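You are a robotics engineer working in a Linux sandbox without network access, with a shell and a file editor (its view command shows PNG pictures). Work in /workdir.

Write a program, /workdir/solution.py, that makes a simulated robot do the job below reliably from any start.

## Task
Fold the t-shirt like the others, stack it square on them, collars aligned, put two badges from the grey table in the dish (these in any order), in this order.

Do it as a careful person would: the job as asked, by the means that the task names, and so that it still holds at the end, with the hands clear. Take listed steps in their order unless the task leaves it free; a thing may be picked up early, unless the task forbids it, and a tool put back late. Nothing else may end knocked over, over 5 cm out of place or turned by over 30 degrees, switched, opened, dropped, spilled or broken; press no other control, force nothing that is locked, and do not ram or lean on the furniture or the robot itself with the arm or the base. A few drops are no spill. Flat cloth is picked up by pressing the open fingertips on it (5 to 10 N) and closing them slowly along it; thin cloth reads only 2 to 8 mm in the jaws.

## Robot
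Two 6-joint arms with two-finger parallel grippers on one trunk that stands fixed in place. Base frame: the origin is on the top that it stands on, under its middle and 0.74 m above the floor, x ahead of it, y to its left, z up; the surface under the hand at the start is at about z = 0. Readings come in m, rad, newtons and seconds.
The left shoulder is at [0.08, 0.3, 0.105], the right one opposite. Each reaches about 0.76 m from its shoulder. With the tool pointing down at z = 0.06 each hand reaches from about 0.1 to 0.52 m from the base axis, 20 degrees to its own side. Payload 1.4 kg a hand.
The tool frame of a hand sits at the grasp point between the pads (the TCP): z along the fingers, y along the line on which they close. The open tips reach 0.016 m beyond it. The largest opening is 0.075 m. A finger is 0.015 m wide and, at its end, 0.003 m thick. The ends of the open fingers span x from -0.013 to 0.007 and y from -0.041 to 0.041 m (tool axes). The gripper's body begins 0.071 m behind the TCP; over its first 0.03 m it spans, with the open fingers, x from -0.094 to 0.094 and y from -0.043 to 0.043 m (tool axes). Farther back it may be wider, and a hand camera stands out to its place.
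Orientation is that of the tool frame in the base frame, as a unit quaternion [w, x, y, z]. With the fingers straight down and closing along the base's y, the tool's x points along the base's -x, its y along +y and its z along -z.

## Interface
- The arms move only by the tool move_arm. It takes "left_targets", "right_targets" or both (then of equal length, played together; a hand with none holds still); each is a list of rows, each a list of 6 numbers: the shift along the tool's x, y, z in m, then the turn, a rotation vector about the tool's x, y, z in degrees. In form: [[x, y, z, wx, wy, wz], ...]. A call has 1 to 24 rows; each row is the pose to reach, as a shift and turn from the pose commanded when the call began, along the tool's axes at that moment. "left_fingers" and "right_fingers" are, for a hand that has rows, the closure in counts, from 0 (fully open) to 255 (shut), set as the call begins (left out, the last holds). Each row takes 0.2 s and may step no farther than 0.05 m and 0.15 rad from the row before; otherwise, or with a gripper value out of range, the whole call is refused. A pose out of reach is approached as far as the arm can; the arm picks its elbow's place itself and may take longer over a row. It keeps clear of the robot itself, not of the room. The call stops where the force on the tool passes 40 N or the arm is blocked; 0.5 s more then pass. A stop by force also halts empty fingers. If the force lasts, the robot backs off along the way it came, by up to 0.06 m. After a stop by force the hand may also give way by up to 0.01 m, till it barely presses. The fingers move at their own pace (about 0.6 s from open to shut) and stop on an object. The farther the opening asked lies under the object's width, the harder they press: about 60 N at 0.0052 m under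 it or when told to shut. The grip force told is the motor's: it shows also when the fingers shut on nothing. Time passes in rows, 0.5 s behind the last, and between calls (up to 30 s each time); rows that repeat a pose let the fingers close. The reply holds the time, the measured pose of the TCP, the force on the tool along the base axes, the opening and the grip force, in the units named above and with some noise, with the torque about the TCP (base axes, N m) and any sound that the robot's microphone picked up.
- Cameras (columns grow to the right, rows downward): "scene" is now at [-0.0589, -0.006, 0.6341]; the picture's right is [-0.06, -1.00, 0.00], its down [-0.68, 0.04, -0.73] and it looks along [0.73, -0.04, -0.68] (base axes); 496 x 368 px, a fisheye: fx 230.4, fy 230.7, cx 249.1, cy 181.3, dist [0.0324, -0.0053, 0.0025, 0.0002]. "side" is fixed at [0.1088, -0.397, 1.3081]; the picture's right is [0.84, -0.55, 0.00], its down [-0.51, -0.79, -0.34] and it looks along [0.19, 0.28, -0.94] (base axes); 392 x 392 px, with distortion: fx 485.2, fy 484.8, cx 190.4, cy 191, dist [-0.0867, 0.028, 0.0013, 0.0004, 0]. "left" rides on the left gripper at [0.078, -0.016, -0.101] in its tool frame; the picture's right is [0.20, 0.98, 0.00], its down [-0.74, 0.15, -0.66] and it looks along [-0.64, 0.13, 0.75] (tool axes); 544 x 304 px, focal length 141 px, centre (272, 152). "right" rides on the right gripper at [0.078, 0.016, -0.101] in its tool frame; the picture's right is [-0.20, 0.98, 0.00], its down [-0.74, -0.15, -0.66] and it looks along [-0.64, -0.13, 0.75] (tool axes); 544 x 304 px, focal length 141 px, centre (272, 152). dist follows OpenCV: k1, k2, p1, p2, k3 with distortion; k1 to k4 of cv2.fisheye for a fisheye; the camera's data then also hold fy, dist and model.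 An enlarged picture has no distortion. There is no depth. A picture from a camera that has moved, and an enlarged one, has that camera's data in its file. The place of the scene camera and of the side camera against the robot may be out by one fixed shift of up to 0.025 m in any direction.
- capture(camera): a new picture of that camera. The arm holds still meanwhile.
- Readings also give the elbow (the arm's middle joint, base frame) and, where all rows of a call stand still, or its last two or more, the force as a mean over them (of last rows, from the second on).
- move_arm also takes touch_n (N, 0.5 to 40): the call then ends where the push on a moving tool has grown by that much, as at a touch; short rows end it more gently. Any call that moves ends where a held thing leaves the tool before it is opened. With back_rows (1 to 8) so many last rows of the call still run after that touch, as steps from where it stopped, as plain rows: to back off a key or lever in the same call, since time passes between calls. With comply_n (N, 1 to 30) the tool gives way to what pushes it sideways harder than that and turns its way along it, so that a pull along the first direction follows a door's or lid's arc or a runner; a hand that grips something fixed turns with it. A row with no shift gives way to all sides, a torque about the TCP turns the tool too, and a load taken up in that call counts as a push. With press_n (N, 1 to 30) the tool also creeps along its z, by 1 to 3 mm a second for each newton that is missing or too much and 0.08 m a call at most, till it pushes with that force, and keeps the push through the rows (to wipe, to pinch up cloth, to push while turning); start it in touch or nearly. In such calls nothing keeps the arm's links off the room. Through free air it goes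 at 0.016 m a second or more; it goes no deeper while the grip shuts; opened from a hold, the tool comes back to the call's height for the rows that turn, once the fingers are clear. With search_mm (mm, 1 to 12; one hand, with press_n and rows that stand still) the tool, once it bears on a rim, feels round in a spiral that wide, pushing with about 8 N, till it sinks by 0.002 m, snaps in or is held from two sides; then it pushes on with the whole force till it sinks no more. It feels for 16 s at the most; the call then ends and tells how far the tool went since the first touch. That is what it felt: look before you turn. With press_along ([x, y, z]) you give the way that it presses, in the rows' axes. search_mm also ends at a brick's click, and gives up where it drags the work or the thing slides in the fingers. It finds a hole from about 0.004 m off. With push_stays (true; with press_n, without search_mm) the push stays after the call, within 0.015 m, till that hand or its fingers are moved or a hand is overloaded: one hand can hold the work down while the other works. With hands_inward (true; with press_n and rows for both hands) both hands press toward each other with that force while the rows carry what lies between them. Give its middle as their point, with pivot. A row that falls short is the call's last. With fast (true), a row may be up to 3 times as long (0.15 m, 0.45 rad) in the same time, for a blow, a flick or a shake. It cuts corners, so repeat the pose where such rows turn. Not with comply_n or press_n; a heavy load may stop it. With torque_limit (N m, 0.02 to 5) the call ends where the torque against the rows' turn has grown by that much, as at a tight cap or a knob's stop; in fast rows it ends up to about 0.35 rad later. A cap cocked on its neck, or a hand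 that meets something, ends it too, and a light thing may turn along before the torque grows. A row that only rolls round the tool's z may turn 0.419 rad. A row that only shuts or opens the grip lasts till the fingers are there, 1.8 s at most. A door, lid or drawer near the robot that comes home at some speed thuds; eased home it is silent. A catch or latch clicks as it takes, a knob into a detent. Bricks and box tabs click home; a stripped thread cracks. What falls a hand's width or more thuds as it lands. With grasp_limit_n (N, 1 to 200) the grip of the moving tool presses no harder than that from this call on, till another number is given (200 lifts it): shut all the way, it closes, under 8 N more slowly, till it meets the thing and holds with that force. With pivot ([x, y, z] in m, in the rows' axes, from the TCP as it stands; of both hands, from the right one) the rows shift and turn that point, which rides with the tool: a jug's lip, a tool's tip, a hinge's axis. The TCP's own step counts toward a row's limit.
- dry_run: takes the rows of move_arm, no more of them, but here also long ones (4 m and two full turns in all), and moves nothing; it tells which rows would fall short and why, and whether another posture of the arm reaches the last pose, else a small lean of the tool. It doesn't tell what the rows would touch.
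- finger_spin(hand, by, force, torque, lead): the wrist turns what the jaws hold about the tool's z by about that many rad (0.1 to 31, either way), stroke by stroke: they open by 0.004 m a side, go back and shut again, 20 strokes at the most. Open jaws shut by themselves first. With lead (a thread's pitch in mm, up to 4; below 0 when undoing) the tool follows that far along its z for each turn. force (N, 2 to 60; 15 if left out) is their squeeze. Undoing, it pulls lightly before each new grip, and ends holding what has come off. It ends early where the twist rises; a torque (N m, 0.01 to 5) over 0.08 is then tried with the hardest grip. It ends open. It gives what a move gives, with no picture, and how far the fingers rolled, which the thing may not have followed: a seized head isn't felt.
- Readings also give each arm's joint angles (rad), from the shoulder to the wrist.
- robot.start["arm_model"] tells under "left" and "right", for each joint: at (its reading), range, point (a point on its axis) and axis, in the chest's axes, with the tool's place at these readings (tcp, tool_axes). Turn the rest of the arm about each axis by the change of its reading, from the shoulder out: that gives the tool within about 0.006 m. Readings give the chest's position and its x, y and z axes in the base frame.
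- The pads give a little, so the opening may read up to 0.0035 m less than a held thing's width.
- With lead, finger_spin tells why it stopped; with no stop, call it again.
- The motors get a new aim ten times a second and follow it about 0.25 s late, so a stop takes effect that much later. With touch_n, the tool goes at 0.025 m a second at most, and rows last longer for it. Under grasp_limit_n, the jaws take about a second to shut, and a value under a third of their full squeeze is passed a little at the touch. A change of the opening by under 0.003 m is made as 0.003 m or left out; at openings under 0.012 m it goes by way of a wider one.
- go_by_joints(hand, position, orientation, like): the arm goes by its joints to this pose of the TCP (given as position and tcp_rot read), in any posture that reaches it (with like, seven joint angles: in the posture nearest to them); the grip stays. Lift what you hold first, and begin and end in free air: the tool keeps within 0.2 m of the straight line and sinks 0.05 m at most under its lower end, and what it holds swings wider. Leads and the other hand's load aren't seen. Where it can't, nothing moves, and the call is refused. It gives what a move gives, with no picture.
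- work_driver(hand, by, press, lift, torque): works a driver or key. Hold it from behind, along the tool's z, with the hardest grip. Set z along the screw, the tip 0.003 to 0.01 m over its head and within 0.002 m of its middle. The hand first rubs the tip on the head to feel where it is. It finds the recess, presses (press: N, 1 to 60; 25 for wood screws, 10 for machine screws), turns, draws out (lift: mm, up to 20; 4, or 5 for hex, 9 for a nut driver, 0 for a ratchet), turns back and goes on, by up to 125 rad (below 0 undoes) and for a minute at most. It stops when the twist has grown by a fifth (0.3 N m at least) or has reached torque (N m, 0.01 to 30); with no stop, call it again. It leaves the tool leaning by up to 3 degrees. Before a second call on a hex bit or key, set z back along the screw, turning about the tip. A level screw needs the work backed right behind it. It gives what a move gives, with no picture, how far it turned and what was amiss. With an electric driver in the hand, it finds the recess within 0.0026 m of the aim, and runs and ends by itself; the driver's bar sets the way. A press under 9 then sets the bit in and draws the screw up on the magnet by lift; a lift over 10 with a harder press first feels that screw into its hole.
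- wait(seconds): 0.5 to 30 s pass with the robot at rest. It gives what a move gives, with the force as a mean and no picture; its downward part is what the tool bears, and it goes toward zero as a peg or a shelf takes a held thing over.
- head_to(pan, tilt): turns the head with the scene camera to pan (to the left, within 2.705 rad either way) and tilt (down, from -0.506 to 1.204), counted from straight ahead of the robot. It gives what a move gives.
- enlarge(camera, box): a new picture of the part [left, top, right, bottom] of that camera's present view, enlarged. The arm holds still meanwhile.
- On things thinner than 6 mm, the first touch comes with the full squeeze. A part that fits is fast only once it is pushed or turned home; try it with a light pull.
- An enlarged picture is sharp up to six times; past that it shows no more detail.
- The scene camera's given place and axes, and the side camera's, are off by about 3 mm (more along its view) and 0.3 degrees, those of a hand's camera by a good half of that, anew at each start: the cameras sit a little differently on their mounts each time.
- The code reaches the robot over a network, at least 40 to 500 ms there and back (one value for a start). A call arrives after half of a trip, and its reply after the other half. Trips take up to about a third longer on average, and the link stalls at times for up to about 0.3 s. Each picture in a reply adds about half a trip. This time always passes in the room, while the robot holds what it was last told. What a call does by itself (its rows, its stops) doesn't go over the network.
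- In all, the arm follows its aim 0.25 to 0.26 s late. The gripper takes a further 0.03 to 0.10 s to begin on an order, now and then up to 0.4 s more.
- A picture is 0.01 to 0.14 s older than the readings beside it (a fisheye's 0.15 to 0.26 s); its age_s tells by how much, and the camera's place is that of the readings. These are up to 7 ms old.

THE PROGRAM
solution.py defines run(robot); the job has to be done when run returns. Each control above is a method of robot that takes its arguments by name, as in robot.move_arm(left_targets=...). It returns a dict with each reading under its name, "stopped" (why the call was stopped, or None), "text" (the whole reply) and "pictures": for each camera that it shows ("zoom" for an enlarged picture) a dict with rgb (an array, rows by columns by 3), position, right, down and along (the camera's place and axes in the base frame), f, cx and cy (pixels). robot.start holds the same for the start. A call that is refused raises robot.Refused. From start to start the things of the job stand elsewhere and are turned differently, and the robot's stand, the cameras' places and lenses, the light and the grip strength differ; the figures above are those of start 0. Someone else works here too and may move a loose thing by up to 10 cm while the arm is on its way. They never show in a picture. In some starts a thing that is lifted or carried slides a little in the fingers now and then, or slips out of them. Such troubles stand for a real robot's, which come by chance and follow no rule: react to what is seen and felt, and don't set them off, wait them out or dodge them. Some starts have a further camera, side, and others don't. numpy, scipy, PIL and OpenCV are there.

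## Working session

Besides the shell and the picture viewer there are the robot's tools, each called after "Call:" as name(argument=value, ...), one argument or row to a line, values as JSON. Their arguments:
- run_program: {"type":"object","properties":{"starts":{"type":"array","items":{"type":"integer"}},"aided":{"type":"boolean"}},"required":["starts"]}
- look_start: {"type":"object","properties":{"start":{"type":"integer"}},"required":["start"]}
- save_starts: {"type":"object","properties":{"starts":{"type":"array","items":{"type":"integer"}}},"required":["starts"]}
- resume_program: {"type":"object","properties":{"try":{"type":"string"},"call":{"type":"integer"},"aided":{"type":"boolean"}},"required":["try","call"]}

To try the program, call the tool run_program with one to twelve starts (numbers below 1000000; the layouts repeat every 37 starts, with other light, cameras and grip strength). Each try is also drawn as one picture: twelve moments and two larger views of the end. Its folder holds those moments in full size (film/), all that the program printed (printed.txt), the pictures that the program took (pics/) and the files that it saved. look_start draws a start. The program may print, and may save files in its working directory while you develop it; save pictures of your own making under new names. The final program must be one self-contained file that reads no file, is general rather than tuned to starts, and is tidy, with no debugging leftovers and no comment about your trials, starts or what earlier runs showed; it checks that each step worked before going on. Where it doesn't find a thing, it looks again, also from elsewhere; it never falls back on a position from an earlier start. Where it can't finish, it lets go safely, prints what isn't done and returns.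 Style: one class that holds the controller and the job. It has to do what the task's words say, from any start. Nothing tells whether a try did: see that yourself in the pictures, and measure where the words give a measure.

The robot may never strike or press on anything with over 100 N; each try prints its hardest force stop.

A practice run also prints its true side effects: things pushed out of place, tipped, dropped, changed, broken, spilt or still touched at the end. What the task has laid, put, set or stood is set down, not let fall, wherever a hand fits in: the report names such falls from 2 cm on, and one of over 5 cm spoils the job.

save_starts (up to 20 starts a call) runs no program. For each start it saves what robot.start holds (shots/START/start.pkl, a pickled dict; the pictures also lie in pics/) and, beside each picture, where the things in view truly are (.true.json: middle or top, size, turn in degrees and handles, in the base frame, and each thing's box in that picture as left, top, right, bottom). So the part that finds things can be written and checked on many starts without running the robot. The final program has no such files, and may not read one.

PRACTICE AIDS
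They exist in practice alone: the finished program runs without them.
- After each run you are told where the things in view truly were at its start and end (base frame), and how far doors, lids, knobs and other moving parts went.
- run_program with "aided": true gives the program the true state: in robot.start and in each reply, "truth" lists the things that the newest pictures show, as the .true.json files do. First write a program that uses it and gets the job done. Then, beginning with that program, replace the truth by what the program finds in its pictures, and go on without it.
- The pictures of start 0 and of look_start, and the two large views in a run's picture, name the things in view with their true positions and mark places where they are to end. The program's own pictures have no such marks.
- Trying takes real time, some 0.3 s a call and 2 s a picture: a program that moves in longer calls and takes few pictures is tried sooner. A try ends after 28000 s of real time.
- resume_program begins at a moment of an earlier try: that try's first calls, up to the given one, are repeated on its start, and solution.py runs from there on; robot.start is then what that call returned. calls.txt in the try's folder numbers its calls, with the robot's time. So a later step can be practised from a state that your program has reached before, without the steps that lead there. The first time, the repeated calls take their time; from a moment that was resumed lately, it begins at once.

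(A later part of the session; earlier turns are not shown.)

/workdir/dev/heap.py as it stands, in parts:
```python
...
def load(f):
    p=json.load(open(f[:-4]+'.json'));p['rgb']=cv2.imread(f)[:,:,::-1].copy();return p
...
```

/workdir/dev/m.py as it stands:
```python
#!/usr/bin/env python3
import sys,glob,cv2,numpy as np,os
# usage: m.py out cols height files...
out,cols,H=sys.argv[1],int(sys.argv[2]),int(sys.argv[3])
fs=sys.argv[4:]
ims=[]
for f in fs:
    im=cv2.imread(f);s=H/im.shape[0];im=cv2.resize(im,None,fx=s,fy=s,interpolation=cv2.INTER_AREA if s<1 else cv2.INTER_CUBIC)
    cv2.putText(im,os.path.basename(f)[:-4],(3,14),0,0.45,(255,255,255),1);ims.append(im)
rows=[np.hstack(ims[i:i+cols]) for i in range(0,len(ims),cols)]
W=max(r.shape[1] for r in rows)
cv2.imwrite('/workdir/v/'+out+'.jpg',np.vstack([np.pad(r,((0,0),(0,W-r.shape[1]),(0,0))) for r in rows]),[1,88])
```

```bash
cd /workdir; cat > dev/core.py <<'E'
import time, pickle
import numpy as np, cv2
from scipy.spatial.transform import Rotation as Rot
DOWN=np.diag([-1.0,1.0,-1.0])
HANDS=('left','right')
OTHER={'left':'right','right':'left'}
SIDE={'left':1.0,'right':-1.0}
QLO=np.array([-2.5,-1.536,0.035,-1.536,0.035,-2.059]);QHI=np.array([2.5,2.059,3.054,1.536,3.107,2.059])
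def wrap(a): return (a+np.pi)%(2*np.pi)-np.pi
def unit(v):
    v=np.asarray(v,float);return v/max(np.linalg.norm(v),1e-9)
class Core:
    def __init__(self,robot):
        self.robot=robot
        self.state=dict(robot.start)
        if 'left_position' not in self.state: self.take(robot.wait(seconds=0.5))
        self.t0=time.time()
    def take(self,r):
        self.state.update({k:v for k,v in r.items() if k!='pictures'})
        return r
    def log(self,*a):
        print('[%6.1f|%5.0f]'%(self.state['time_s'],time.time()-self.t0),*a,flush=True)
    def pos(self,h): return np.array(self.state[h+'_position'])
    def rot(self,h):
        w,x,y,z=self.state[h+'_tcp_rot']; return Rot.from_quat([x,y,z,w]).as_matrix()
    def gap(self,h): return self.state[h+'_finger_gap']
    def info(self,h):
        s=self.state
        return '%s p%s f%s gap%.4f g%s'%(h[0],s[h+'_position'],s[h+'_force'],s[h+'_finger_gap'],s[h+'_gripper_force'])
    def base(self,h): return np.array([0.06,0.3*SIDE[h],0.0])
    def azim(self,h,p):
        d=np.asarray(p)[:2]-self.base(h)[:2];return np.arctan2(d[1],d[0])
    def ik(self,h,p,R):
        w=np.asarray(p,float)-R@np.array([0.044,0,0.1665])-self.base(h)
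        az=np.arctan2(w[...,1],w[...,0]);zero=np.zeros_like(az)
        u=np.stack([np.cos(az),np.sin(az),zero],-1);n=np.stack([-np.sin(az),np.cos(az),zero],-1)
        z=R[...,2];zr=(z*u).sum(-1);zn=(z*n).sum(-1)
        pitch=np.arctan2(zr,-z[...,2])
        r=np.hypot(w[...,0],w[...,1])-0.02-0.0738*np.sin(pitch);v=w[...,2]-0.105+0.0738*np.cos(pitch)
        a,b=0.264,0.2523
        c=(r*r+v*v-a*a-b*b)/(2*a*b);bend=np.arccos(np.clip(c,-1,1))
        q2=np.arctan2(r,v)-np.arctan2(b*np.sin(bend),a+b*np.cos(bend))
        q4=bend+0.2403
        q5=np.pi-pitch-q2-q4
        a6=u*np.cos(pitch)[...,None]+np.array([0,0,1.0])*np.sin(pitch)[...,None]
        roll=np.arctan2((R[...,1]*a6).sum(-1),-(R[...,0]*a6).sum(-1))
        q=np.stack([az,q2,q4,q5,np.pi/2+np.arcsin(np.clip(zn,-1,1)),roll],-1)
        room=np.minimum(np.minimum(q-QLO,QHI-q).min(-1),np.where(c<1,bend-0.3,-c))
        return q,np.minimum(room,(np.hypot(w[...,0],w[...,1])-0.05)*5)
    def orient(self,h,p,yaw,tilt=0.0):
        az=self.azim(h,p)
        ax=np.array([np.sin(az),-np.cos(az),0])
        return Rot.from_rotvec(np.multiply.outer(tilt,ax)).as_matrix()@Rot.from_rotvec([0,0,yaw]).as_matrix()@DOWN
    def lean(self,h,p,yaw,want=0.0):
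        ts=np.arange(-0.4,2.6,0.02)
        room=self.ik(h,p,self.orient(h,p,yaw,ts))[1]
        ok=room>0.06
        if not ok.any(): return ts[np.argmax(room)],False
        return ts[ok][np.argmin(np.abs(ts[ok]-want))],True
    def angles(self,h):
        p,R=self.pos(h),self.rot(h);az=self.azim(h,p)
        tilt=np.arctan2(R[0,2]*np.cos(az)+R[1,2]*np.sin(az),-R[2,2])
        Q=Rot.from_rotvec(-tilt*np.array([np.sin(az),-np.cos(az),0])).as_matrix()@R
        return az+wrap(np.arctan2(-Q[1,0],-Q[0,0])-az),tilt
    def travel(self,paths,speed=0.2,fingers=None,hold=0,**kw):
        """paths: hand -> list of (point, yaw or None, tilt); equal lengths."""
        fast=kw.get('fast',False)
        step=speed*0.2;turn=0.4 if fast else 0.14
        rows={h:[] for h in paths};cur={}
        for h in paths:
            yaw,tilt=self.angles(h);cur[h]=(self.pos(h),yaw,tilt)
        last={h:(self.pos(h),self.rot(h)) for h in paths}
        fix={h:Rot.from_matrix(self.rot(h)@self.orient(h,*cur[h]).T).as_rotvec() for h in paths}
        for k in range(len(next(iter(paths.values())))):
            goal={};n=1
            for h in paths:
                p,yaw,tilt=paths[h][k];p=np.array(p,float)
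                az0,az=self.azim(h,cur[h][0]),self.azim(h,p)
                yaw=cur[h][1]+az-az0 if yaw is None else az+wrap(yaw-az)
                goal[h]=(p,yaw,tilt)
                n=max(n,np.linalg.norm(p-cur[h][0])/step,abs(yaw-cur[h][1])/turn*1.1)
            n=int(np.ceil(n))
            for i in range(1,n+1):
                s=i/n;pose={};m=1
                for h in paths:
                    p,yaw,tilt=[a+(b-a)*s for a,b in zip(cur[h],goal[h])]
                    tilt,ok=self.lean(h,p,yaw,tilt)
                    if not ok: self.log('UNREACHABLE',h,p.round(3),round(yaw,2))
                    R=self.orient(h,p,yaw,tilt)
                    if k==0: R=Rot.from_rotvec(fix[h]*(1-s)).as_matrix()@R
                    rv=Rot.from_matrix(last[h][1].T@R).as_rotvec()
                    pose[h]=(p,R,rv);m=max(m,int(np.ceil(np.linalg.norm(rv)/turn)))
                for h in paths:
                    p,R,rv=pose[h];p0,R0=last[h]
                    rows[h]+=[(p0+(p-p0)*j/m,R0@Rot.from_rotvec(rv*j/m).as_matrix()) for j in range(1,m+1)]
                    last[h]=(p,R)
            cur=goal
        for h in paths: rows[h]+=[rows[h][-1]]*hold
        return self.play(rows,fingers,**kw)
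    def play(self,rows,fingers=None,**kw):
        base={h:(self.pos(h),self.rot(h)) for h in rows}
        N=len(next(iter(rows.values())))
        for s in range(0,N,24):
            a=dict(kw)
            for h in rows:
                p0,R0=base[h]
                a[h+'_targets']=[[float(v) for v in np.r_[R0.T@(p-p0),np.degrees(Rot.from_matrix(R0.T@R).as_rotvec())]] for p,R in rows[h][s:s+24]]
                base[h]=rows[h][s:s+24][-1]
                if fingers and h in fingers: a[h+'_fingers']=int(fingers[h])
            r=self.take(self.robot.move_arm(**a))
            if r['stopped']:
                if 'touch_n' not in kw: self.log('stopped:',r['stopped'])
                break
        return r
    def still(self,hands,n,fingers=None,**kw):
        a=dict(kw)
        for h in hands:
            a[h+'_targets']=[[0.0]*6]*n
            if fingers is not None: a[h+'_fingers']=int(fingers)
        return self.take(self.robot.move_arm(**a))
    def go(self,h,p,yaw=None,tilt=0.0,fingers=None,**kw):
        return self.travel({h:[(p,yaw,tilt)]},fingers=None if fingers is None else {h:fingers},**kw)
    def cap(self,cam): return self.take(self.robot.capture(camera=cam))['pictures'][cam]
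    def zoom(self,cam,box): return self.take(self.robot.enlarge(camera=cam,box=[int(b) for b in box]))['pictures']['zoom']
    def shirt(self):
        for t in self.state.get('truth',[]):
            if t['name']=='yellow t-shirt': return t
    def tr(self):
        t=self.shirt();return 'own %s neck %s open %s'%(t['own_corners'],t['neck'],t['lies_open'])
    def extra(self,r):
        return [l for l in r['text'].split('\n') if not l.startswith(('left_','right_','chest','head','time_s','left joints','right joints'))]
    def fit_yaw(self,h,p,closing):
        """tool yaw that closes the jaws along the azimuth closing, nearest to the arm's plane"""
        az=self.azim(h,p)
        return az+(closing-np.pi/2-az+np.pi/2)%np.pi-np.pi/2
    def pinch(self,h,xy,yaw,opening=0.04,slow=False,top=0.035):
        f=int(255*(1-opening/0.075))
        self.travel({h:[([*xy,0.10],yaw,0),([*xy,top],yaw,0)]},fingers={h:f})
        r=self.go(h,[*xy,0.0],yaw,speed=0.025,touch_n=5);self.log('touch',self.info(h))
        if slow:
            self.still([h],3,press_n=7)
            self.still([h],3,fingers=255,press_n=7)
        else:
            p,R=self.pos(h),self.rot(h)
            self.play({h:[(p-[0,0,0.004],R)]})
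            self.log('pressed',self.info(h))
            self.still([h],3,fingers=255)
        self.log('pinched',self.info(h))
E
cat > dev/t_ik.py <<'E'
import sys,pickle;sys.path.insert(0,'dev')
from core import *
for i in (0,2,12):
    class R: start=pickle.load(open(f'shots/{i}/start.pkl','rb'))
    c=Core(R)
    for h in HANDS: print(np.round(c.ik(h,c.pos(h),c.rot(h))[0],3),c.state[h+'_joint angles'],c.angles(h))
t=time.time();print(c.lean('left',np.array([0.4,0.1,0.6]),0.0),time.time()-t)
for i in (36,73,110,147,184,221,258,295): print(i,pickle.load(open(f'shots/{i}/start.pkl','rb'))['head pan, tilt'])
E
python3 dev/t_ik.py
```

```text
[-0.004  0.434  1.266  1.438  1.567 -0.008] [0.005, 0.435, 0.0, 1.265, 1.438, 1.567, 0.009] (np.float64(0.00400790384916049), np.float64(0.004037341205557982))
[0.004 0.433 1.272 1.429 1.577 0.008] [0.003, 0.433, 0.0, 1.271, 1.429, 1.566, 0.009] (np.float64(-0.004023649861458655), np.float64(0.008057585937986668))
[-0.003  0.433  1.279  1.423  1.565 -0.007] [0.005, 0.435, 0.0, 1.278, 1.424, 1.566, 0.009] (np.float64(0.00401779038416643), np.float64(0.006055953711576543))
[-1.365  0.291  1.465  1.377  1.565 -1.359] [-1.365, 0.291, 0.0, 1.464, 1.377, 1.578, -1.36] (np.float64(-0.005977827860422558), np.float64(0.00964575166098487))
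[-0.003  0.428  1.316  1.389  1.565 -0.009] [0.003, 0.429, 0.0, 1.314, 1.391, 1.566, 0.009] (np.float64(0.006023606323938379), np.float64(0.0080600233472386))
[-1.03   0.021  1.781  1.343  1.564 -1.028] [-1.03, 0.021, 0.0, 1.782, 1.344, 1.578, -1.028] (np.float64(-0.0020209084610884887), np.float64(-0.0030438884566275884))
(np.float64(1.760000000000002), True) 0.0003657341003417969
36 [-0.098, 0.763]
73 [-0.192, 0.614]
110 [-0.241, 0.747]
147 [-0.517, 1.201]
184 [-0.003, 0.829]
221 [0.089, 0.997]
258 [-0.36, 0.841]
295 [-0.003, 1.112]
```

```bash
cd /workdir; cat > dev/e2.py <<'E'
class X(Core):
    def head(self,t):
        if abs(self.state['head pan, tilt'][1]-t)>0.03 or abs(self.state['head pan, tilt'][0])>0.03: self.take(self.robot.head_to(pan=0.0,tilt=t))
    def look(self,tag,box=(100,20,400,320)):
        self.zoom('scene',box);self.log(tag,self.tr())
    def own(self): return np.array(self.shirt()['own_corners'])
    def air(self,h,P,up=0.02,deep=0.01):
        P=np.array(P)+[0,0,up];az=self.azim(h,P);u=np.array([np.cos(az),np.sin(az),0])
        self.go(h,P-0.10*u,az,1.4,fingers=0,speed=0.24)
        self.cap(h)
        self.go(h,P+deep*u,az,1.4,speed=0.15)
        self.cap(h)
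        self.still([h],3,fingers=255);self.log('air',self.info(h))
    def hang(self,h,z=0.68):
        p=self.pos(h);q=np.array([0.38,-0.04*-SIDE[h],z])
        self.travel({h:[(np.r_[p[:2],max(p[2],0.2)],None,0),(q,self.azim(h,q),0)]},speed=0.24,hold=2)
        self.log(self.info(h))
    def park(self,h):
        self.go(h,[0.27,0.36*SIDE[h],0.2],0.0,0,speed=0.24,fingers=0)
    def spread(self,width,z,x=0.45):
        self.travel({h:[([x,SIDE[h]*width/2,z],0.0,0)] for h in HANDS},speed=0.2,hold=1)
        self.log(self.info('left'),self.info('right'))
    def lay(self,width,z,x0,x1):
        self.travel({h:[([x0,SIDE[h]*width/2,z],0.0,0),([x0-z*0.8,SIDE[h]*width/2,0.08],0.0,0),([x1,SIDE[h]*width/2,0.035],0.0,0)] for h in HANDS},speed=0.2)
def run(robot):
    c=X(robot)
    v={-0.098:0,-0.192:1,-0.241:2,-0.517:3}[robot.start['head pan, tilt'][0]]
    print('variant',v,time.time())
    c.head(0.75)
    c.travel({'left':[([0.27,0.36,0.2],0.0,0)],'right':[([0.3,-0.25,0.15],0.0,0)]},speed=0.24)
    c.look('start')
    t=c.shirt();p=c.own()[3];cen=np.array(t['centre'])
    if v==2:
        c.pinch('right',cen[:2],c.azim('right',cen),opening=0.04,top=0.08)
    else:
        g=p[:2]+np.array([0.012,0.004])
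        c.pinch('right',g,c.fit_yaw('right',g,-1.2),opening=0.035,slow=(v==0))
    c.look('pinched',(200,130,320,250))
    c.hang('right');c.look('hang')
    o=c.own();k=np.argmin(o[:,2]);L=np.linalg.norm(o[k]-c.pos('right'));c.log('length',L,k)
    if v==0:
        q=np.array([0.36,0.14,L+0.02])
        c.travel({'right':[(q,None,0),(q+[0,-0.03,-0.05],None,0),(q+[0,-0.3,-0.28],None,0)]},speed=0.2)
        c.look('tip laid');o=c.own()
        g=o[k][:2]+0.02*unit((c.pos('right')-o[k])[:2])
        c.pinch('left',g,c.fit_yaw('left',g,0.0),slow=True)
        c.look('pinched')
    else:
        c.air('left',o[k])
    if v in (2,3):
        c.still(['right'],2,fingers=0);c.park('right')
        c.hang('left');c.look('hang2')
        o=c.own();k2=np.argmin(o[:,2]);L=np.linalg.norm(o[k2]-c.pos('left'));c.log('length',L,k2)
        if v==3:
            c.go('left',[0.4,0.04,0.55]);c.look('hang2');o=c.own();k2=1-k
            c.air('right',o[k2],up=0.005,deep=0.015);L=np.linalg.norm(c.pos('left')-c.pos('right'));c.log('L',L)
            c.spread(0.30,0.48);c.look('hem hold')
            c.spread(0.30,0.48,0.55)
            c.lay(0.30,0.48,0.55,0.13);c.look('laid')
            c.still(HANDS,2,fingers=100)
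            c.travel({h:[(c.pos(h)+[0,0,0.1],None,0),([0.2,0.4*SIDE[h],0.2],0,0)] for h in HANDS})
            c.head(1.0);c.look('free');c.cap('side')
            return
        c.air('right',o[k2])
    c.spread(L-0.04,0.42);c.look('diag')
    c.spread(L-0.04,0.36,0.55)
    c.lay(L-0.04,0.36,0.55,0.2);c.head(1.0);c.look('laid');c.cap('side')
E
cat dev/core.py dev/e2.py > solution.py
```

```text
(no output)
```

Call:
run_program(
  starts=[36,73,110,147],
  aided=true,
)

```text
start 36: the program ran to its end; ended at 40 s after 26 calls; force stops 0; side effects: class shirt is still touched; picture: runs/007_start36/film.png
truly, at the start (base frame, m): yellow t-shirt middle [0.339, 0.086, 0.022], its own corners (two of the hem, then the upper outer ends) [[0.388, 0.112, 0.003], [0.335, 0.08, 0.002], [0.303, 0.146, 0.001], [0.388, -0.027, 0.002]], the middle of its top edge [0.295, 0.049, 0.002], 22% lying open; badge middle [0.262, -0.33, 0.008], turned -42.0 degrees; badge dish top [0.515, -0.143, 0.004], turned -80.0 degrees; badge middle [0.17, -0.424, 0.008], turned -34.0 degrees; folded yellow t-shirt middle [0.286, 0.48, 0.052], turned 66.0 degrees; folded yellow t-shirt middle [0.281, 0.476, 0.031], turned 67.0 degrees; folded yellow t-shirt middle [0.289, 0.477, 0.01], turned 65.0 degrees
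truly, at the end (base frame, m): yellow t-shirt middle [0.332, 0.312, 0.02], its own corners (two of the hem, then the upper outer ends) [[0.451, 0.368, 0.002], [0.272, 0.296, 0.023], [0.25, 0.378, 0.007], [0.519, 0.275, 0.001]], the middle of its top edge [0.365, 0.309, 0.003], 27% lying open; badge middle [0.273, -0.278, 0.008], turned -43.0 degrees; badge dish top [0.515, -0.143, 0.004], turned -80.0 degrees; badge middle [0.17, -0.424, 0.008], turned -34.0 degrees; folded yellow t-shirt middle [0.281, 0.476, 0.031], turned 67.0 degrees; folded yellow t-shirt middle [0.286, 0.48, 0.052], turned 66.0 degrees; folded yellow t-shirt middle [0.289, 0.477, 0.01], turned 65.0 degrees; dish middle [0.515, -0.143, 0.015], turned -80.0 degrees
variant 0 1798203589.5169969
[   3.5|    4] start own [[0.388, 0.112, 0.003], [0.335, 0.08, 0.002], [0.303, 0.146, 0.001], [0.388, -0.027, 0.002]] neck [0.295, 0.049, 0.002] open 0.22
[   6.9|   10] touch r p[0.3984, -0.0243, 0.0309] f[-2.7, -1.2, 0.0] gap0.0351 g0.1
[   9.5|   23] pinched r p[0.3991, -0.0244, 0.0197] f[5.0, 5.4, 7.9] gap0.0000 g39.1
[   9.5|   24] pinched own [[0.389, 0.112, 0.003], [0.335, 0.08, 0.002], [0.303, 0.146, 0.001], [0.386, -0.031, 0.002]] neck [0.295, 0.049, 0.002] open 0.22
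[  16.2|   29] r p[0.3794, -0.0394, 0.6761] f[-1.2, -0.3, -2.0] gap0.0000 g39.1
[  16.2|   30] hang own [[0.389, 0.112, 0.003], [0.335, 0.08, 0.002], [0.303, 0.146, 0.001], [0.386, -0.031, 0.002]] neck [0.295, 0.049, 0.002] open 0.22
[  16.2|   30] length 0.7042514678720947 2
[  16.2|   30] UNREACHABLE right [0.368 0.068 0.705] 0.86
[  16.2|   30] UNREACHABLE right [0.364 0.104 0.715] 0.92
[  16.2|   30] UNREACHABLE right [0.36  0.14  0.724] 0.97
[  16.2|   30] UNREACHABLE right [0.36  0.125 0.699] 0.96
[  18.6|   31] stopped: stopped in row 7 (right hand): the arm was blocked; the commanded pose is now the measured one
[  18.6|   32] tip laid own [[0.389, 0.112, 0.003], [0.335, 0.08, 0.002], [0.303, 0.146, 0.001], [0.386, -0.031, 0.002]] neck [0.295, 0.049, 0.002] open 0.22
[  23.9|   47] touch l p[0.3165, 0.1347, 0.0284] f[-2.9, 2.3, 3.3] gap0.0399 g0.1
[  26.9|   69] pinched l p[0.3189, 0.1358, 0.0246] f[1.4, -1.6, 9.7] gap0.0081 g23.3
[  26.9|   71] pinched own [[0.394, 0.111, 0.002], [0.336, 0.078, 0.002], [0.304, 0.147, 0.001], [0.386, -0.031, 0.002]] neck [0.294, 0.048, 0.004] open 0.22
[  33.4|  115] l p[0.4516, 0.3377, 0.4063] f[3.5, -1.0, 4.1] gap0.0069 g16.2 r p[0.4509, -0.3324, 0.4233] f[-3.2, 0.2, -5.5] gap0.0000 g39.6
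[  33.4|  117] diag own [[0.543, 0.366, 0.182], [0.495, 0.335, 0.338], [0.488, 0.373, 0.268], [0.51, 0.276, 0.108]] neck [0.486, 0.309, 0.225] open 0.13
[  34.9|  124] l p[0.5511, 0.3307, 0.3627] f[-5.4, 0.5, -6.2] gap0.0069 g16.4 r p[0.5477, -0.3339, 0.357] f[-2.6, 1.3, -2.7] gap0.0000 g39.6
[  40.1|  159] laid own [[0.451, 0.368, 0.002], [0.272, 0.296, 0.023], [0.25, 0.378, 0.007], [0.519, 0.275, 0.001]] neck [0.365, 0.309, 0.003] open 0.27

start 73: the program ran to its end; ended at 32 s after 23 calls; force stops 0; side effects: none; picture: runs/007_start73/film.png
truly, at the start (base frame, m): yellow t-shirt middle [0.339, 0.086, 0.022], its own corners (two of the hem, then the upper outer ends) [[0.388, 0.112, 0.003], [0.335, 0.08, 0.002], [0.303, 0.146, 0.001], [0.388, -0.027, 0.002]], the middle of its top edge [0.295, 0.049, 0.002], 22% lying open; badge middle [0.262, -0.33, 0.008], turned -42.0 degrees; badge dish top [0.515, -0.143, 0.004], turned -80.0 degrees; badge middle [0.17, -0.424, 0.008], turned -34.0 degrees; folded yellow t-shirt middle [0.286, 0.48, 0.052], turned 66.0 degrees; folded yellow t-shirt middle [0.281, 0.476, 0.031], turned 67.0 degrees; folded yellow t-shirt middle [0.289, 0.477, 0.01], turned 65.0 degrees
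truly, at the end (base frame, m): yellow t-shirt middle [0.339, 0.086, 0.022], its own corners (two of the hem, then the upper outer ends) [[0.388, 0.112, 0.003], [0.335, 0.08, 0.002], [0.303, 0.146, 0.001], [0.386, -0.026, 0.001]], the middle of its top edge [0.295, 0.049, 0.002], 22% lying open; badge middle [0.262, -0.33, 0.008], turned -42.0 degrees; badge dish top [0.515, -0.143, 0.004], turned -80.0 degrees; badge middle [0.17, -0.424, 0.008], turned -34.0 degrees; folded yellow t-shirt middle [0.281, 0.476, 0.031], turned 67.0 degrees; folded yellow t-shirt middle [0.286, 0.48, 0.052], turned 66.0 degrees; folded yellow t-shirt middle [0.289, 0.477, 0.01], turned 65.0 degrees; dish middle [0.515, -0.143, 0.015], turned -80.0 degrees
variant 1 1798203590.226021
[   3.5|    3] start own [[0.388, 0.112, 0.003], [0.335, 0.08, 0.002], [0.303, 0.146, 0.001], [0.388, -0.027, 0.002]] neck [0.295, 0.049, 0.002] open 0.22
[   7.2|   11] touch r p[0.399, -0.0254, 0.0323] f[-3.2, -2.4, -0.2] gap0.0349 g0.1
[   8.0|   14] pressed r p[0.3984, -0.0266, 0.0278] f[4.3, 3.7, 0.9] gap0.0349 g0.0
[   9.4|   17] pinched r p[0.3979, -0.0264, 0.0262] f[5.1, 3.5, -0.3] gap0.0000 g39.4
[   9.4|   18] pinched own [[0.388, 0.112, 0.003], [0.335, 0.08, 0.002], [0.303, 0.146, 0.001], [0.386, -0.026, 0.001]] neck [0.295, 0.049, 0.002] open 0.22
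[  16.3|   23] r p[0.3788, -0.041, 0.6801] f[2.0, 2.4, 6.5] gap0.0000 g39.8
[  16.3|   23] hang own [[0.388, 0.112, 0.003], [0.335, 0.08, 0.002], [0.303, 0.146, 0.001], [0.386, -0.026, 0.001]] neck [0.295, 0.049, 0.002] open 0.22
[  16.3|   23] length 0.7084429758279773 2
[  21.0|   27] air l p[0.2478, 0.2952, 0.1268] f[-0.5, -0.5, 0.6] gap0.0000 g33.3
[  24.8|   29] l p[0.4499, 0.3314, 0.4196] f[-2.4, -0.7, -3.4] gap0.0000 g33.5 r p[0.4507, -0.3341, 0.4238] f[-3.3, 0.9, -5.8] gap0.0000 g39.6
[  24.8|   30] diag own [[0.388, 0.112, 0.003], [0.335, 0.08, 0.002], [0.303, 0.146, 0.001], [0.386, -0.026, 0.001]] neck [0.295, 0.049, 0.002] open 0.22
[  26.4|   31] l p[0.5497, 0.3369, 0.3628] f[-4.7, -0.3, -5.9] gap0.0000 g33.6 r p[0.5488, -0.3358, 0.3592] f[-5.9, 0.0, -6.7] gap0.0000 g39.6
[  31.7|   37] laid own [[0.388, 0.112, 0.003], [0.335, 0.08, 0.002], [0.303, 0.146, 0.001], [0.386, -0.026, 0.001]] neck [0.295, 0.049, 0.002] open 0.22

start 110: the program ran to its end; ended at 52 s after 31 calls; force stops 0; side effects: class shirt is still touched; picture: runs/007_start110/film.png
truly, at the start (base frame, m): yellow t-shirt middle [0.339, 0.086, 0.022], its own corners (two of the hem, then the upper outer ends) [[0.388, 0.112, 0.003], [0.335, 0.08, 0.002], [0.303, 0.146, 0.001], [0.388, -0.027, 0.002]], the middle of its top edge [0.295, 0.049, 0.002], 22% lying open; badge middle [0.262, -0.33, 0.008], turned -42.0 degrees; badge dish top [0.515, -0.143, 0.004], turned -80.0 degrees; badge middle [0.17, -0.424, 0.008], turned -34.0 degrees; folded yellow t-shirt middle [0.286, 0.48, 0.052], turned 66.0 degrees; folded yellow t-shirt middle [0.281, 0.476, 0.031], turned 67.0 degrees; folded yellow t-shirt middle [0.289, 0.477, 0.01], turned 65.0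 degrees
truly, at the end (base frame, m): yellow t-shirt middle [0.348, -0.006, 0.019], its own corners (two of the hem, then the upper outer ends) [[0.435, -0.09, 0.029], [0.215, -0.184, 0.055], [0.512, -0.087, 0.031], [0.21, 0.177, 0.03]], the middle of its top edge [0.424, 0.135, 0.002], 49% lying open; badge middle [0.262, -0.33, 0.008], turned -42.0 degrees; badge dish top [0.515, -0.143, 0.004], turned -80.0 degrees; badge middle [0.17, -0.424, 0.008], turned -34.0 degrees; folded yellow t-shirt middle [0.281, 0.476, 0.031], turned 67.0 degrees; dish middle [0.515, -0.143, 0.015], turned -80.0 degrees; folded yellow t-shirt middle [0.289, 0.477, 0.01], turned 65.0 degrees; folded yellow t-shirt middle [0.286, 0.48, 0.052], turned 66.0 degrees
variant 2 1798203589.5400922
[   3.4|    3] start own [[0.388, 0.112, 0.003], [0.335, 0.08, 0.002], [0.303, 0.146, 0.001], [0.388, -0.027, 0.002]] neck [0.295, 0.049, 0.002] open 0.22
[   7.3|   14] touch r p[0.3546, 0.0992, 0.0746] f[-4.4, -6.7, -1.6] gap0.0400 g0.0
[   8.1|   18] pressed r p[0.3533, 0.0982, 0.0694] f[-3.6, -5.8, -2.1] gap0.0400 g0.0
[   9.4|   27] pinched r p[0.3537, 0.0983, 0.0698] f[0.7, -0.8, 0.3] gap0.0019 g50.8
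[   9.4|   28] pinched own [[0.392, 0.112, 0.002], [0.335, 0.08, 0.002], [0.303, 0.147, 0.001], [0.389, -0.027, 0.001]] neck [0.295, 0.049, 0.002] open 0.22
[  14.9|   50] r p[0.38, -0.0372, 0.6739] f[-0.1, 0.5, -1.0] gap0.0019 g51.1
[  14.9|   51] hang own [[0.429, -0.011, 0.385], [0.47, 0.002, 0.481], [0.505, -0.026, 0.464], [0.391, -0.041, 0.321]] neck [0.439, 0.046, 0.421] open 0.13
[  14.9|   51] length 0.3530918435761438 3
[  22.4|   87] air l p[0.3974, -0.0494, 0.3394] f[-0.9, 0.2, 1.6] gap0.0019 g51.1
[  34.0|  149] l p[0.3811, 0.0402, 0.6729] f[1.3, -2.0, 3.4] gap0.0019 g51.3
[  34.0|  150] hang2 own [[0.381, 0.034, 0.428], [0.387, 0.032, 0.288], [0.396, 0.082, 0.32], [0.395, 0.031, 0.66]] neck [0.36, 0.017, 0.567] open 0.11
[  34.0|  150] length 0.3850325440790688 1
[  42.0|  186] air r p[0.3949, 0.0378, 0.3101] f[-0.2, -0.4, 1.1] gap0.0006 g42.4
[  45.2|  203] l p[0.4518, 0.1671, 0.426] f[2.9, -1.4, 4.9] gap0.0019 g51.5 r p[0.4485, -0.1709, 0.4159] f[-0.7, 0.4, -1.4] gap0.0006 g42.1
[  45.2|  205] diag own [[0.513, -0.073, 0.29], [0.445, -0.176, 0.409], [0.509, -0.066, 0.171], [0.457, 0.166, 0.412]] neck [0.477, 0.157, 0.299] open 0.15
[  46.7|  211] l p[0.5475, 0.1754, 0.3613] f[-3.8, 0.3, -3.6] gap0.0019 g51.4 r p[0.5497, -0.1709, 0.3618] f[-6.7, -1.5, -5.8] gap0.0006 g41.9
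[  51.9|  241] laid own [[0.435, -0.09, 0.029], [0.215, -0.184, 0.055], [0.512, -0.087, 0.031], [0.21, 0.177, 0.03]] neck [0.424, 0.135, 0.002] open 0.49

start 147: the program ran to its end; ended at 71 s after 38 calls; force stops 2, the hardest at 121 N; side effects: none; picture: runs/007_start147/film.png
truly, at the start (base frame, m): yellow t-shirt middle [0.339, 0.086, 0.022], its own corners (two of the hem, then the upper outer ends) [[0.388, 0.112, 0.003], [0.335, 0.08, 0.002], [0.303, 0.146, 0.001], [0.388, -0.027, 0.002]], the middle of its top edge [0.295, 0.049, 0.002], 22% lying open; badge middle [0.262, -0.33, 0.008], turned -42.0 degrees; badge dish top [0.515, -0.143, 0.004], turned -80.0 degrees; badge middle [0.17, -0.424, 0.008], turned -34.0 degrees; folded yellow t-shirt middle [0.286, 0.48, 0.052], turned 66.0 degrees; folded yellow t-shirt middle [0.281, 0.476, 0.031], turned 67.0 degrees; folded yellow t-shirt middle [0.289, 0.477, 0.01], turned 65.0 degrees
truly, at the end (base frame, m): yellow t-shirt middle [0.339, 0.086, 0.022], its own corners (two of the hem, then the upper outer ends) [[0.388, 0.112, 0.003], [0.335, 0.08, 0.002], [0.303, 0.146, 0.001], [0.387, -0.024, 0.001]], the middle of its top edge [0.295, 0.049, 0.002], 22% lying open; badge middle [0.262, -0.33, 0.008], turned -42.0 degrees; badge dish top [0.515, -0.143, 0.004], turned -80.0 degrees; badge middle [0.17, -0.424, 0.008], turned -34.0 degrees; folded yellow t-shirt middle [0.286, 0.48, 0.052], turned 66.0 degrees; folded yellow t-shirt middle [0.281, 0.476, 0.031], turned 67.0 degrees; folded yellow t-shirt middle [0.289, 0.477, 0.01], turned 65.0 degrees; dish middle [0.515, -0.143, 0.015], turned -80.0 degrees
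0.001], [0.388, -0.027, 0.002]] neck [0.295, 0.049, 0.002] open 0.22
[   8.5|   11] touch r p[0.4015, -0.0212, 0.0316] f[-5.5, -4.0, -0.8] gap0.0350 g0.0
[   9.5|   15] pressed r p[0.4002, -0.0225, 0.0252] f[7.0, 6.2, 1.7] gap0.0350 g0.1
[  11.2|   20] pinched r p[0.3999, -0.0227, 0.0259] f[4.5, 4.7, 0.6] gap0.0000 g38.9
[  11.2|   21] pinched own [[0.388, 0.112, 0.003], [0.335, 0.08, 0.002], [0.303, 0.146, 0.001], [0.387, -0.024, 0.001]] neck [0.295, 0.049, 0.002] open 0.22
[  18.9|   26] r p[0.3775, -0.0427, 0.6826] f[0.6, 0.0, -0.7] gap0.0000 g39.7
[  18.9|   26] hang own [[0.388, 0.112, 0.003], [0.335, 0.08, 0.002], [0.303, 0.146, 0.001], [0.387, -0.024, 0.001]] neck [0.295, 0.049, 0.002] open 0.22
[  18.9|   26] length 0.7111515309693145 2
[  25.4|   31] air l p[0.2495, 0.2977, 0.1251] f[0.2, 0.0, -1.0] gap0.0000 g36.9
[  40.0|   42] l p[0.3792, 0.0434, 0.6808] f[-2.3, 1.8, -6.1] gap0.0000 g36.8
[  40.0|   43] hang2 own [[0.388, 0.112, 0.003], [0.335, 0.08, 0.002], [0.303, 0.146, 0.001], [0.387, -0.024, 0.001]] neck [0.295, 0.049, 0.002] open 0.22
[  40.0|   43] length 0.6917089272230047 2
[  42.8|   47] hang2 own [[0.388, 0.112, 0.003], [0.335, 0.08, 0.002], [0.303, 0.146, 0.001], [0.387, -0.024, 0.001]] neck [0.295, 0.049, 0.002] open 0.22
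[  46.9|   50] stopped: stopped in row 13 (right hand): the force on the tool passed its limit at 121 N (the readings are from after the stop); the commanded pose is now the measured one
[  49.3|   53] stopped: stopped in row 2 (right hand): the force on the tool passed its limit at 40 N (the readings are from after the stop); the commanded pose is now the measured one
[  51.8|   55] air r p[0.3805, -0.1443, 0.037] f[-3.1, -2.6, 8.2] gap0.0000 g39.3
[  51.8|   55] L 0.5511339945965953
[  56.3|   57] l p[0.45, 0.149, 0.4798] f[1.7, -0.8, 3.0] gap0.0000 g36.6 r p[0.4534, -0.147, 0.4744] f[3.4, 1.8, 5.2] gap0.0000 g39.3
[  56.3|   59] hem hold own [[0.388, 0.112, 0.003], [0.335, 0.08, 0.002], [0.303, 0.146, 0.001], [0.387, -0.024, 0.001]] neck [0.295, 0.049, 0.002] open 0.22
[  58.6|   60] l p[0.5481, 0.1508, 0.4793] f[1.4, -1.5, 3.8] gap0.0000 g36.5 r p[0.5497, -0.1517, 0.4816] f[-3.0, -1.1, -2.3] gap0.0000 g38.8
[  63.8|   64] laid own [[0.388, 0.112, 0.003], [0.335, 0.08, 0.002], [0.303, 0.146, 0.001], [0.387, -0.024, 0.001]] neck [0.295, 0.049, 0.002] open 0.22
[  70.2|   69] free own [[0.388, 0.112, 0.003], [0.335, 0.08, 0.002], [0.303, 0.146, 0.001], [0.387, -0.024, 0.001]] neck [0.295, 0.049, 0.002] open 0.22
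```

```bash
cd /workdir; ls runs; for d in runs/*start{36,73,110,147}; do echo $d; cut -c1-250 $d/printed.txt; done
```

```text
002_start1
004_start12
005_start12
007_start110
007_start147
007_start36
007_start73
runs/007_start36
variant 0 1798203589.5169969
[   3.5|    4] start own [[0.388, 0.112, 0.003], [0.335, 0.08, 0.002], [0.303, 0.146, 0.001], [0.388, -0.027, 0.002]] neck [0.295, 0.049, 0.002] open 0.22
[   6.9|   10] touch r p[0.3984, -0.0243, 0.0309] f[-2.7, -1.2, 0.0] gap0.0351 g0.1
[   9.5|   23] pinched r p[0.3991, -0.0244, 0.0197] f[5.0, 5.4, 7.9] gap0.0000 g39.1
[   9.5|   24] pinched own [[0.389, 0.112, 0.003], [0.335, 0.08, 0.002], [0.303, 0.146, 0.001], [0.386, -0.031, 0.002]] neck [0.295, 0.049, 0.002] open 0.22
[  16.2|   29] r p[0.3794, -0.0394, 0.6761] f[-1.2, -0.3, -2.0] gap0.0000 g39.1
[  16.2|   30] hang own [[0.389, 0.112, 0.003], [0.335, 0.08, 0.002], [0.303, 0.146, 0.001], [0.386, -0.031, 0.002]] neck [0.295, 0.049, 0.002] open 0.22
[  16.2|   30] length 0.7042514678720947 2
[  16.2|   30] UNREACHABLE right [0.368 0.068 0.705] 0.86
[  16.2|   30] UNREACHABLE right [0.364 0.104 0.715] 0.92
[  16.2|   30] UNREACHABLE right [0.36  0.14  0.724] 0.97
[  16.2|   30] UNREACHABLE right [0.36  0.125 0.699] 0.96
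[  18.6|   31] stopped: stopped in row 7 (right hand): the arm was blocked; the commanded pose is now the measured one
[  18.6|   32] tip laid own [[0.389, 0.112, 0.003], [0.335, 0.08, 0.002], [0.303, 0.146, 0.001], [0.386, -0.031, 0.002]] neck [0.295, 0.049, 0.002] open 0.22
[  23.9|   47] touch l p[0.3165, 0.1347, 0.0284] f[-2.9, 2.3, 3.3] gap0.0399 g0.1
[  26.9|   69] pinched l p[0.3189, 0.1358, 0.0246] f[1.4, -1.6, 9.7] gap0.0081 g23.3
[  26.9|   71] pinched own [[0.394, 0.111, 0.002], [0.336, 0.078, 0.002], [0.304, 0.147, 0.001], [0.386, -0.031, 0.002]] neck [0.294, 0.048, 0.004] open 0.22
[  33.4|  115] l p[0.4516, 0.3377, 0.4063] f[3.5, -1.0, 4.1] gap0.0069 g16.2 r p[0.4509, -0.3324, 0.4233] f[-3.2, 0.2, -5.5] gap0.0000 g39.6
[  33.4|  117] diag own [[0.543, 0.366, 0.182], [0.495, 0.335, 0.338], [0.488, 0.373, 0.268], [0.51, 0.276, 0.108]] neck [0.486, 0.309, 0.225] open 0.13
[  34.9|  124] l p[0.5511, 0.3307, 0.3627] f[-5.4, 0.5, -6.2] gap0.0069 g16.4 r p[0.5477, -0.3339, 0.357] f[-2.6, 1.3, -2.7] gap0.0000 g39.6
[  40.1|  159] laid own [[0.451, 0.368, 0.002], [0.272, 0.296, 0.023], [0.25, 0.378, 0.007], [0.519, 0.275, 0.001]] neck [0.365, 0.309, 0.003] open 0.27
runs/007_start73
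variant 1 1798203590.226021
[   3.5|    3] start own [[0.388, 0.112, 0.003], [0.335, 0.08, 0.002], [0.303, 0.146, 0.001], [0.388, -0.027, 0.002]] neck [0.295, 0.049, 0.002] open 0.22
[   7.2|   11] touch r p[0.399, -0.0254, 0.0323] f[-3.2, -2.4, -0.2] gap0.0349 g0.1
[   8.0|   14] pressed r p[0.3984, -0.0266, 0.0278] f[4.3, 3.7, 0.9] gap0.0349 g0.0
[   9.4|   17] pinched r p[0.3979, -0.0264, 0.0262] f[5.1, 3.5, -0.3] gap0.0000 g39.4
[   9.4|   18] pinched own [[0.388, 0.112, 0.003], [0.335, 0.08, 0.002], [0.303, 0.146, 0.001], [0.386, -0.026, 0.001]] neck [0.295, 0.049, 0.002] open 0.22
[  16.3|   23] r p[0.3788, -0.041, 0.6801] f[2.0, 2.4, 6.5] gap0.0000 g39.8
[  16.3|   23] hang own [[0.388, 0.112, 0.003], [0.335, 0.08, 0.002], [0.303, 0.146, 0.001], [0.386, -0.026, 0.001]] neck [0.295, 0.049, 0.002] open 0.22
[  16.3|   23] length 0.7084429758279773 2
[  21.0|   27] air l p[0.2478, 0.2952, 0.1268] f[-0.5, -0.5, 0.6] gap0.0000 g33.3
[  24.8|   29] l p[0.4499, 0.3314, 0.4196] f[-2.4, -0.7, -3.4] gap0.0000 g33.5 r p[0.4507, -0.3341, 0.4238] f[-3.3, 0.9, -5.8] gap0.0000 g39.6
[  24.8|   30] diag own [[0.388, 0.112, 0.003], [0.335, 0.08, 0.002], [0.303, 0.146, 0.001], [0.386, -0.026, 0.001]] neck [0.295, 0.049, 0.002] open 0.22
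[  26.4|   31] l p[0.5497, 0.3369, 0.3628] f[-4.7, -0.3, -5.9] gap0.0000 g33.6 r p[0.5488, -0.3358, 0.3592] f[-5.9, 0.0, -6.7] gap0.0000 g39.6
[  31.7|   37] laid own [[0.388, 0.112, 0.003], [0.335, 0.08, 0.002], [0.303, 0.146, 0.001], [0.386, -0.026, 0.001]] neck [0.295, 0.049, 0.002] open 0.22
runs/007_start110
variant 2 1798203589.5400922
[   3.4|    3] start own [[0.388, 0.112, 0.003], [0.335, 0.08, 0.002], [0.303, 0.146, 0.001], [0.388, -0.027, 0.002]] neck [0.295, 0.049, 0.002] open 0.22
[   7.3|   14] touch r p[0.3546, 0.0992, 0.0746] f[-4.4, -6.7, -1.6] gap0.0400 g0.0
[   8.1|   18] pressed r p[0.3533, 0.0982, 0.0694] f[-3.6, -5.8, -2.1] gap0.0400 g0.0
[   9.4|   27] pinched r p[0.3537, 0.0983, 0.0698] f[0.7, -0.8, 0.3] gap0.0019 g50.8
[   9.4|   28] pinched own [[0.392, 0.112, 0.002], [0.335, 0.08, 0.002], [0.303, 0.147, 0.001], [0.389, -0.027, 0.001]] neck [0.295, 0.049, 0.002] open 0.22
[  14.9|   50] r p[0.38, -0.0372, 0.6739] f[-0.1, 0.5, -1.0] gap0.0019 g51.1
[  14.9|   51] hang own [[0.429, -0.011, 0.385], [0.47, 0.002, 0.481], [0.505, -0.026, 0.464], [0.391, -0.041, 0.321]] neck [0.439, 0.046, 0.421] open 0.13
[  14.9|   51] length 0.3530918435761438 3
[  22.4|   87] air l p[0.3974, -0.0494, 0.3394] f[-0.9, 0.2, 1.6] gap0.0019 g51.1
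[  34.0|  149] l p[0.3811, 0.0402, 0.6729] f[1.3, -2.0, 3.4] gap0.0019 g51.3
[  34.0|  150] hang2 own [[0.381, 0.034, 0.428], [0.387, 0.032, 0.288], [0.396, 0.082, 0.32], [0.395, 0.031, 0.66]] neck [0.36, 0.017, 0.567] open 0.11
[  34.0|  150] length 0.3850325440790688 1
[  42.0|  186] air r p[0.3949, 0.0378, 0.3101] f[-0.2, -0.4, 1.1] gap0.0006 g42.4
[  45.2|  203] l p[0.4518, 0.1671, 0.426] f[2.9, -1.4, 4.9] gap0.0019 g51.5 r p[0.4485, -0.1709, 0.4159] f[-0.7, 0.4, -1.4] gap0.0006 g42.1
[  45.2|  205] diag own [[0.513, -0.073, 0.29], [0.445, -0.176, 0.409], [0.509, -0.066, 0.171], [0.457, 0.166, 0.412]] neck [0.477, 0.157, 0.299] open 0.15
[  46.7|  211] l p[0.5475, 0.1754, 0.3613] f[-3.8, 0.3, -3.6] gap0.0019 g51.4 r p[0.5497, -0.1709, 0.3618] f[-6.7, -1.5, -5.8] gap0.0006 g41.9
[  51.9|  241] laid own [[0.435, -0.09, 0.029], [0.215, -0.184, 0.055], [0.512, -0.087, 0.031], [0.21, 0.177, 0.03]] neck [0.424, 0.135, 0.002] open 0.49
runs/007_start147
variant 3 1798203589.9313495
[   4.0|    3] start own [[0.388, 0.112, 0.003], [0.335, 0.08, 0.002], [0.303, 0.146, 0.001], [0.388, -0.027, 0.002]] neck [0.295, 0.049, 0.002] open 0.22
[   8.5|   11] touch r p[0.4015, -0.0212, 0.0316] f[-5.5, -4.0, -0.8] gap0.0350 g0.0
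[   9.5|   15] pressed r p[0.4002, -0.0225, 0.0252] f[7.0, 6.2, 1.7] gap0.0350 g0.1
[  11.2|   20] pinched r p[0.3999, -0.0227, 0.0259] f[4.5, 4.7, 0.6] gap0.0000 g38.9
[  11.2|   21] pinched own [[0.388, 0.112, 0.003], [0.335, 0.08, 0.002], [0.303, 0.146, 0.001], [0.387, -0.024, 0.001]] neck [0.295, 0.049, 0.002] open 0.22
[  18.9|   26] r p[0.3775, -0.0427, 0.6826] f[0.6, 0.0, -0.7] gap0.0000 g39.7
[  18.9|   26] hang own [[0.388, 0.112, 0.003], [0.335, 0.08, 0.002], [0.303, 0.146, 0.001], [0.387, -0.024, 0.001]] neck [0.295, 0.049, 0.002] open 0.22
[  18.9|   26] length 0.7111515309693145 2
[  25.4|   31] air l p[0.2495, 0.2977, 0.1251] f[0.2, 0.0, -1.0] gap0.0000 g36.9
[  40.0|   42] l p[0.3792, 0.0434, 0.6808] f[-2.3, 1.8, -6.1] gap0.0000 g36.8
[  40.0|   43] hang2 own [[0.388, 0.112, 0.003], [0.335, 0.08, 0.002], [0.303, 0.146, 0.001], [0.387, -0.024, 0.001]] neck [0.295, 0.049, 0.002] open 0.22
[  40.0|   43] length 0.6917089272230047 2
[  42.8|   47] hang2 own [[0.388, 0.112, 0.003], [0.335, 0.08, 0.002], [0.303, 0.146, 0.001], [0.387, -0.024, 0.001]] neck [0.295, 0.049, 0.002] open 0.22
[  46.9|   50] stopped: stopped in row 13 (right hand): the force on the tool passed its limit at 121 N (the readings are from after the stop); the commanded pose is now the measured one
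[  49.3|   53] stopped: stopped in row 2 (right hand): the force on the tool passed its limit at 40 N (the readings are from after the stop); the commanded pose is now the measured one
[  51.8|   55] air r p[0.3805, -0.1443, 0.037] f[-3.1, -2.6, 8.2] gap0.0000 g39.3
[  51.8|   55] L 0.5511339945965953
[  56.3|   57] l p[0.45, 0.149, 0.4798] f[1.7, -0.8, 3.0] gap0.0000 g36.6 r p[0.4534, -0.147, 0.4744] f[3.4, 1.8, 5.2] gap0.0000 g39.3
[  56.3|   59] hem hold own [[0.388, 0.112, 0.003], [0.335, 0.08, 0.002], [0.303, 0.146, 0.001], [0.387, -0.024, 0.001]] neck [0.295, 0.049, 0.002] open 0.22
[  58.6|   60] l p[0.5481, 0.1508, 0.4793] f[1.4, -1.5, 3.8] gap0.0000 g36.5 r p[0.5497, -0.1517, 0.4816] f[-3.0, -1.1, -2.3] gap0.0000 g38.8
[  63.8|   64] laid own [[0.388, 0.112, 0.003], [0.335, 0.08, 0.002], [0.303, 0.146, 0.001], [0.387, -0.024, 0.001]] neck [0.295, 0.049, 0.002] open 0.22
[  70.2|   69] free own [[0.388, 0.112, 0.003], [0.335, 0.08, 0.002], [0.303, 0.146, 0.001], [0.387, -0.024, 0.001]] neck [0.295, 0.049, 0.002] open 0.22
```

```bash
cd /workdir; dev/m.py a 4 380 $(ls runs/007_start110/pics/*.png | grep -v 000_) $(ls runs/007_start36/pics/*zoom.png | head -2)
```

```text
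(no output)
```

View /workdir/v/a.jpg

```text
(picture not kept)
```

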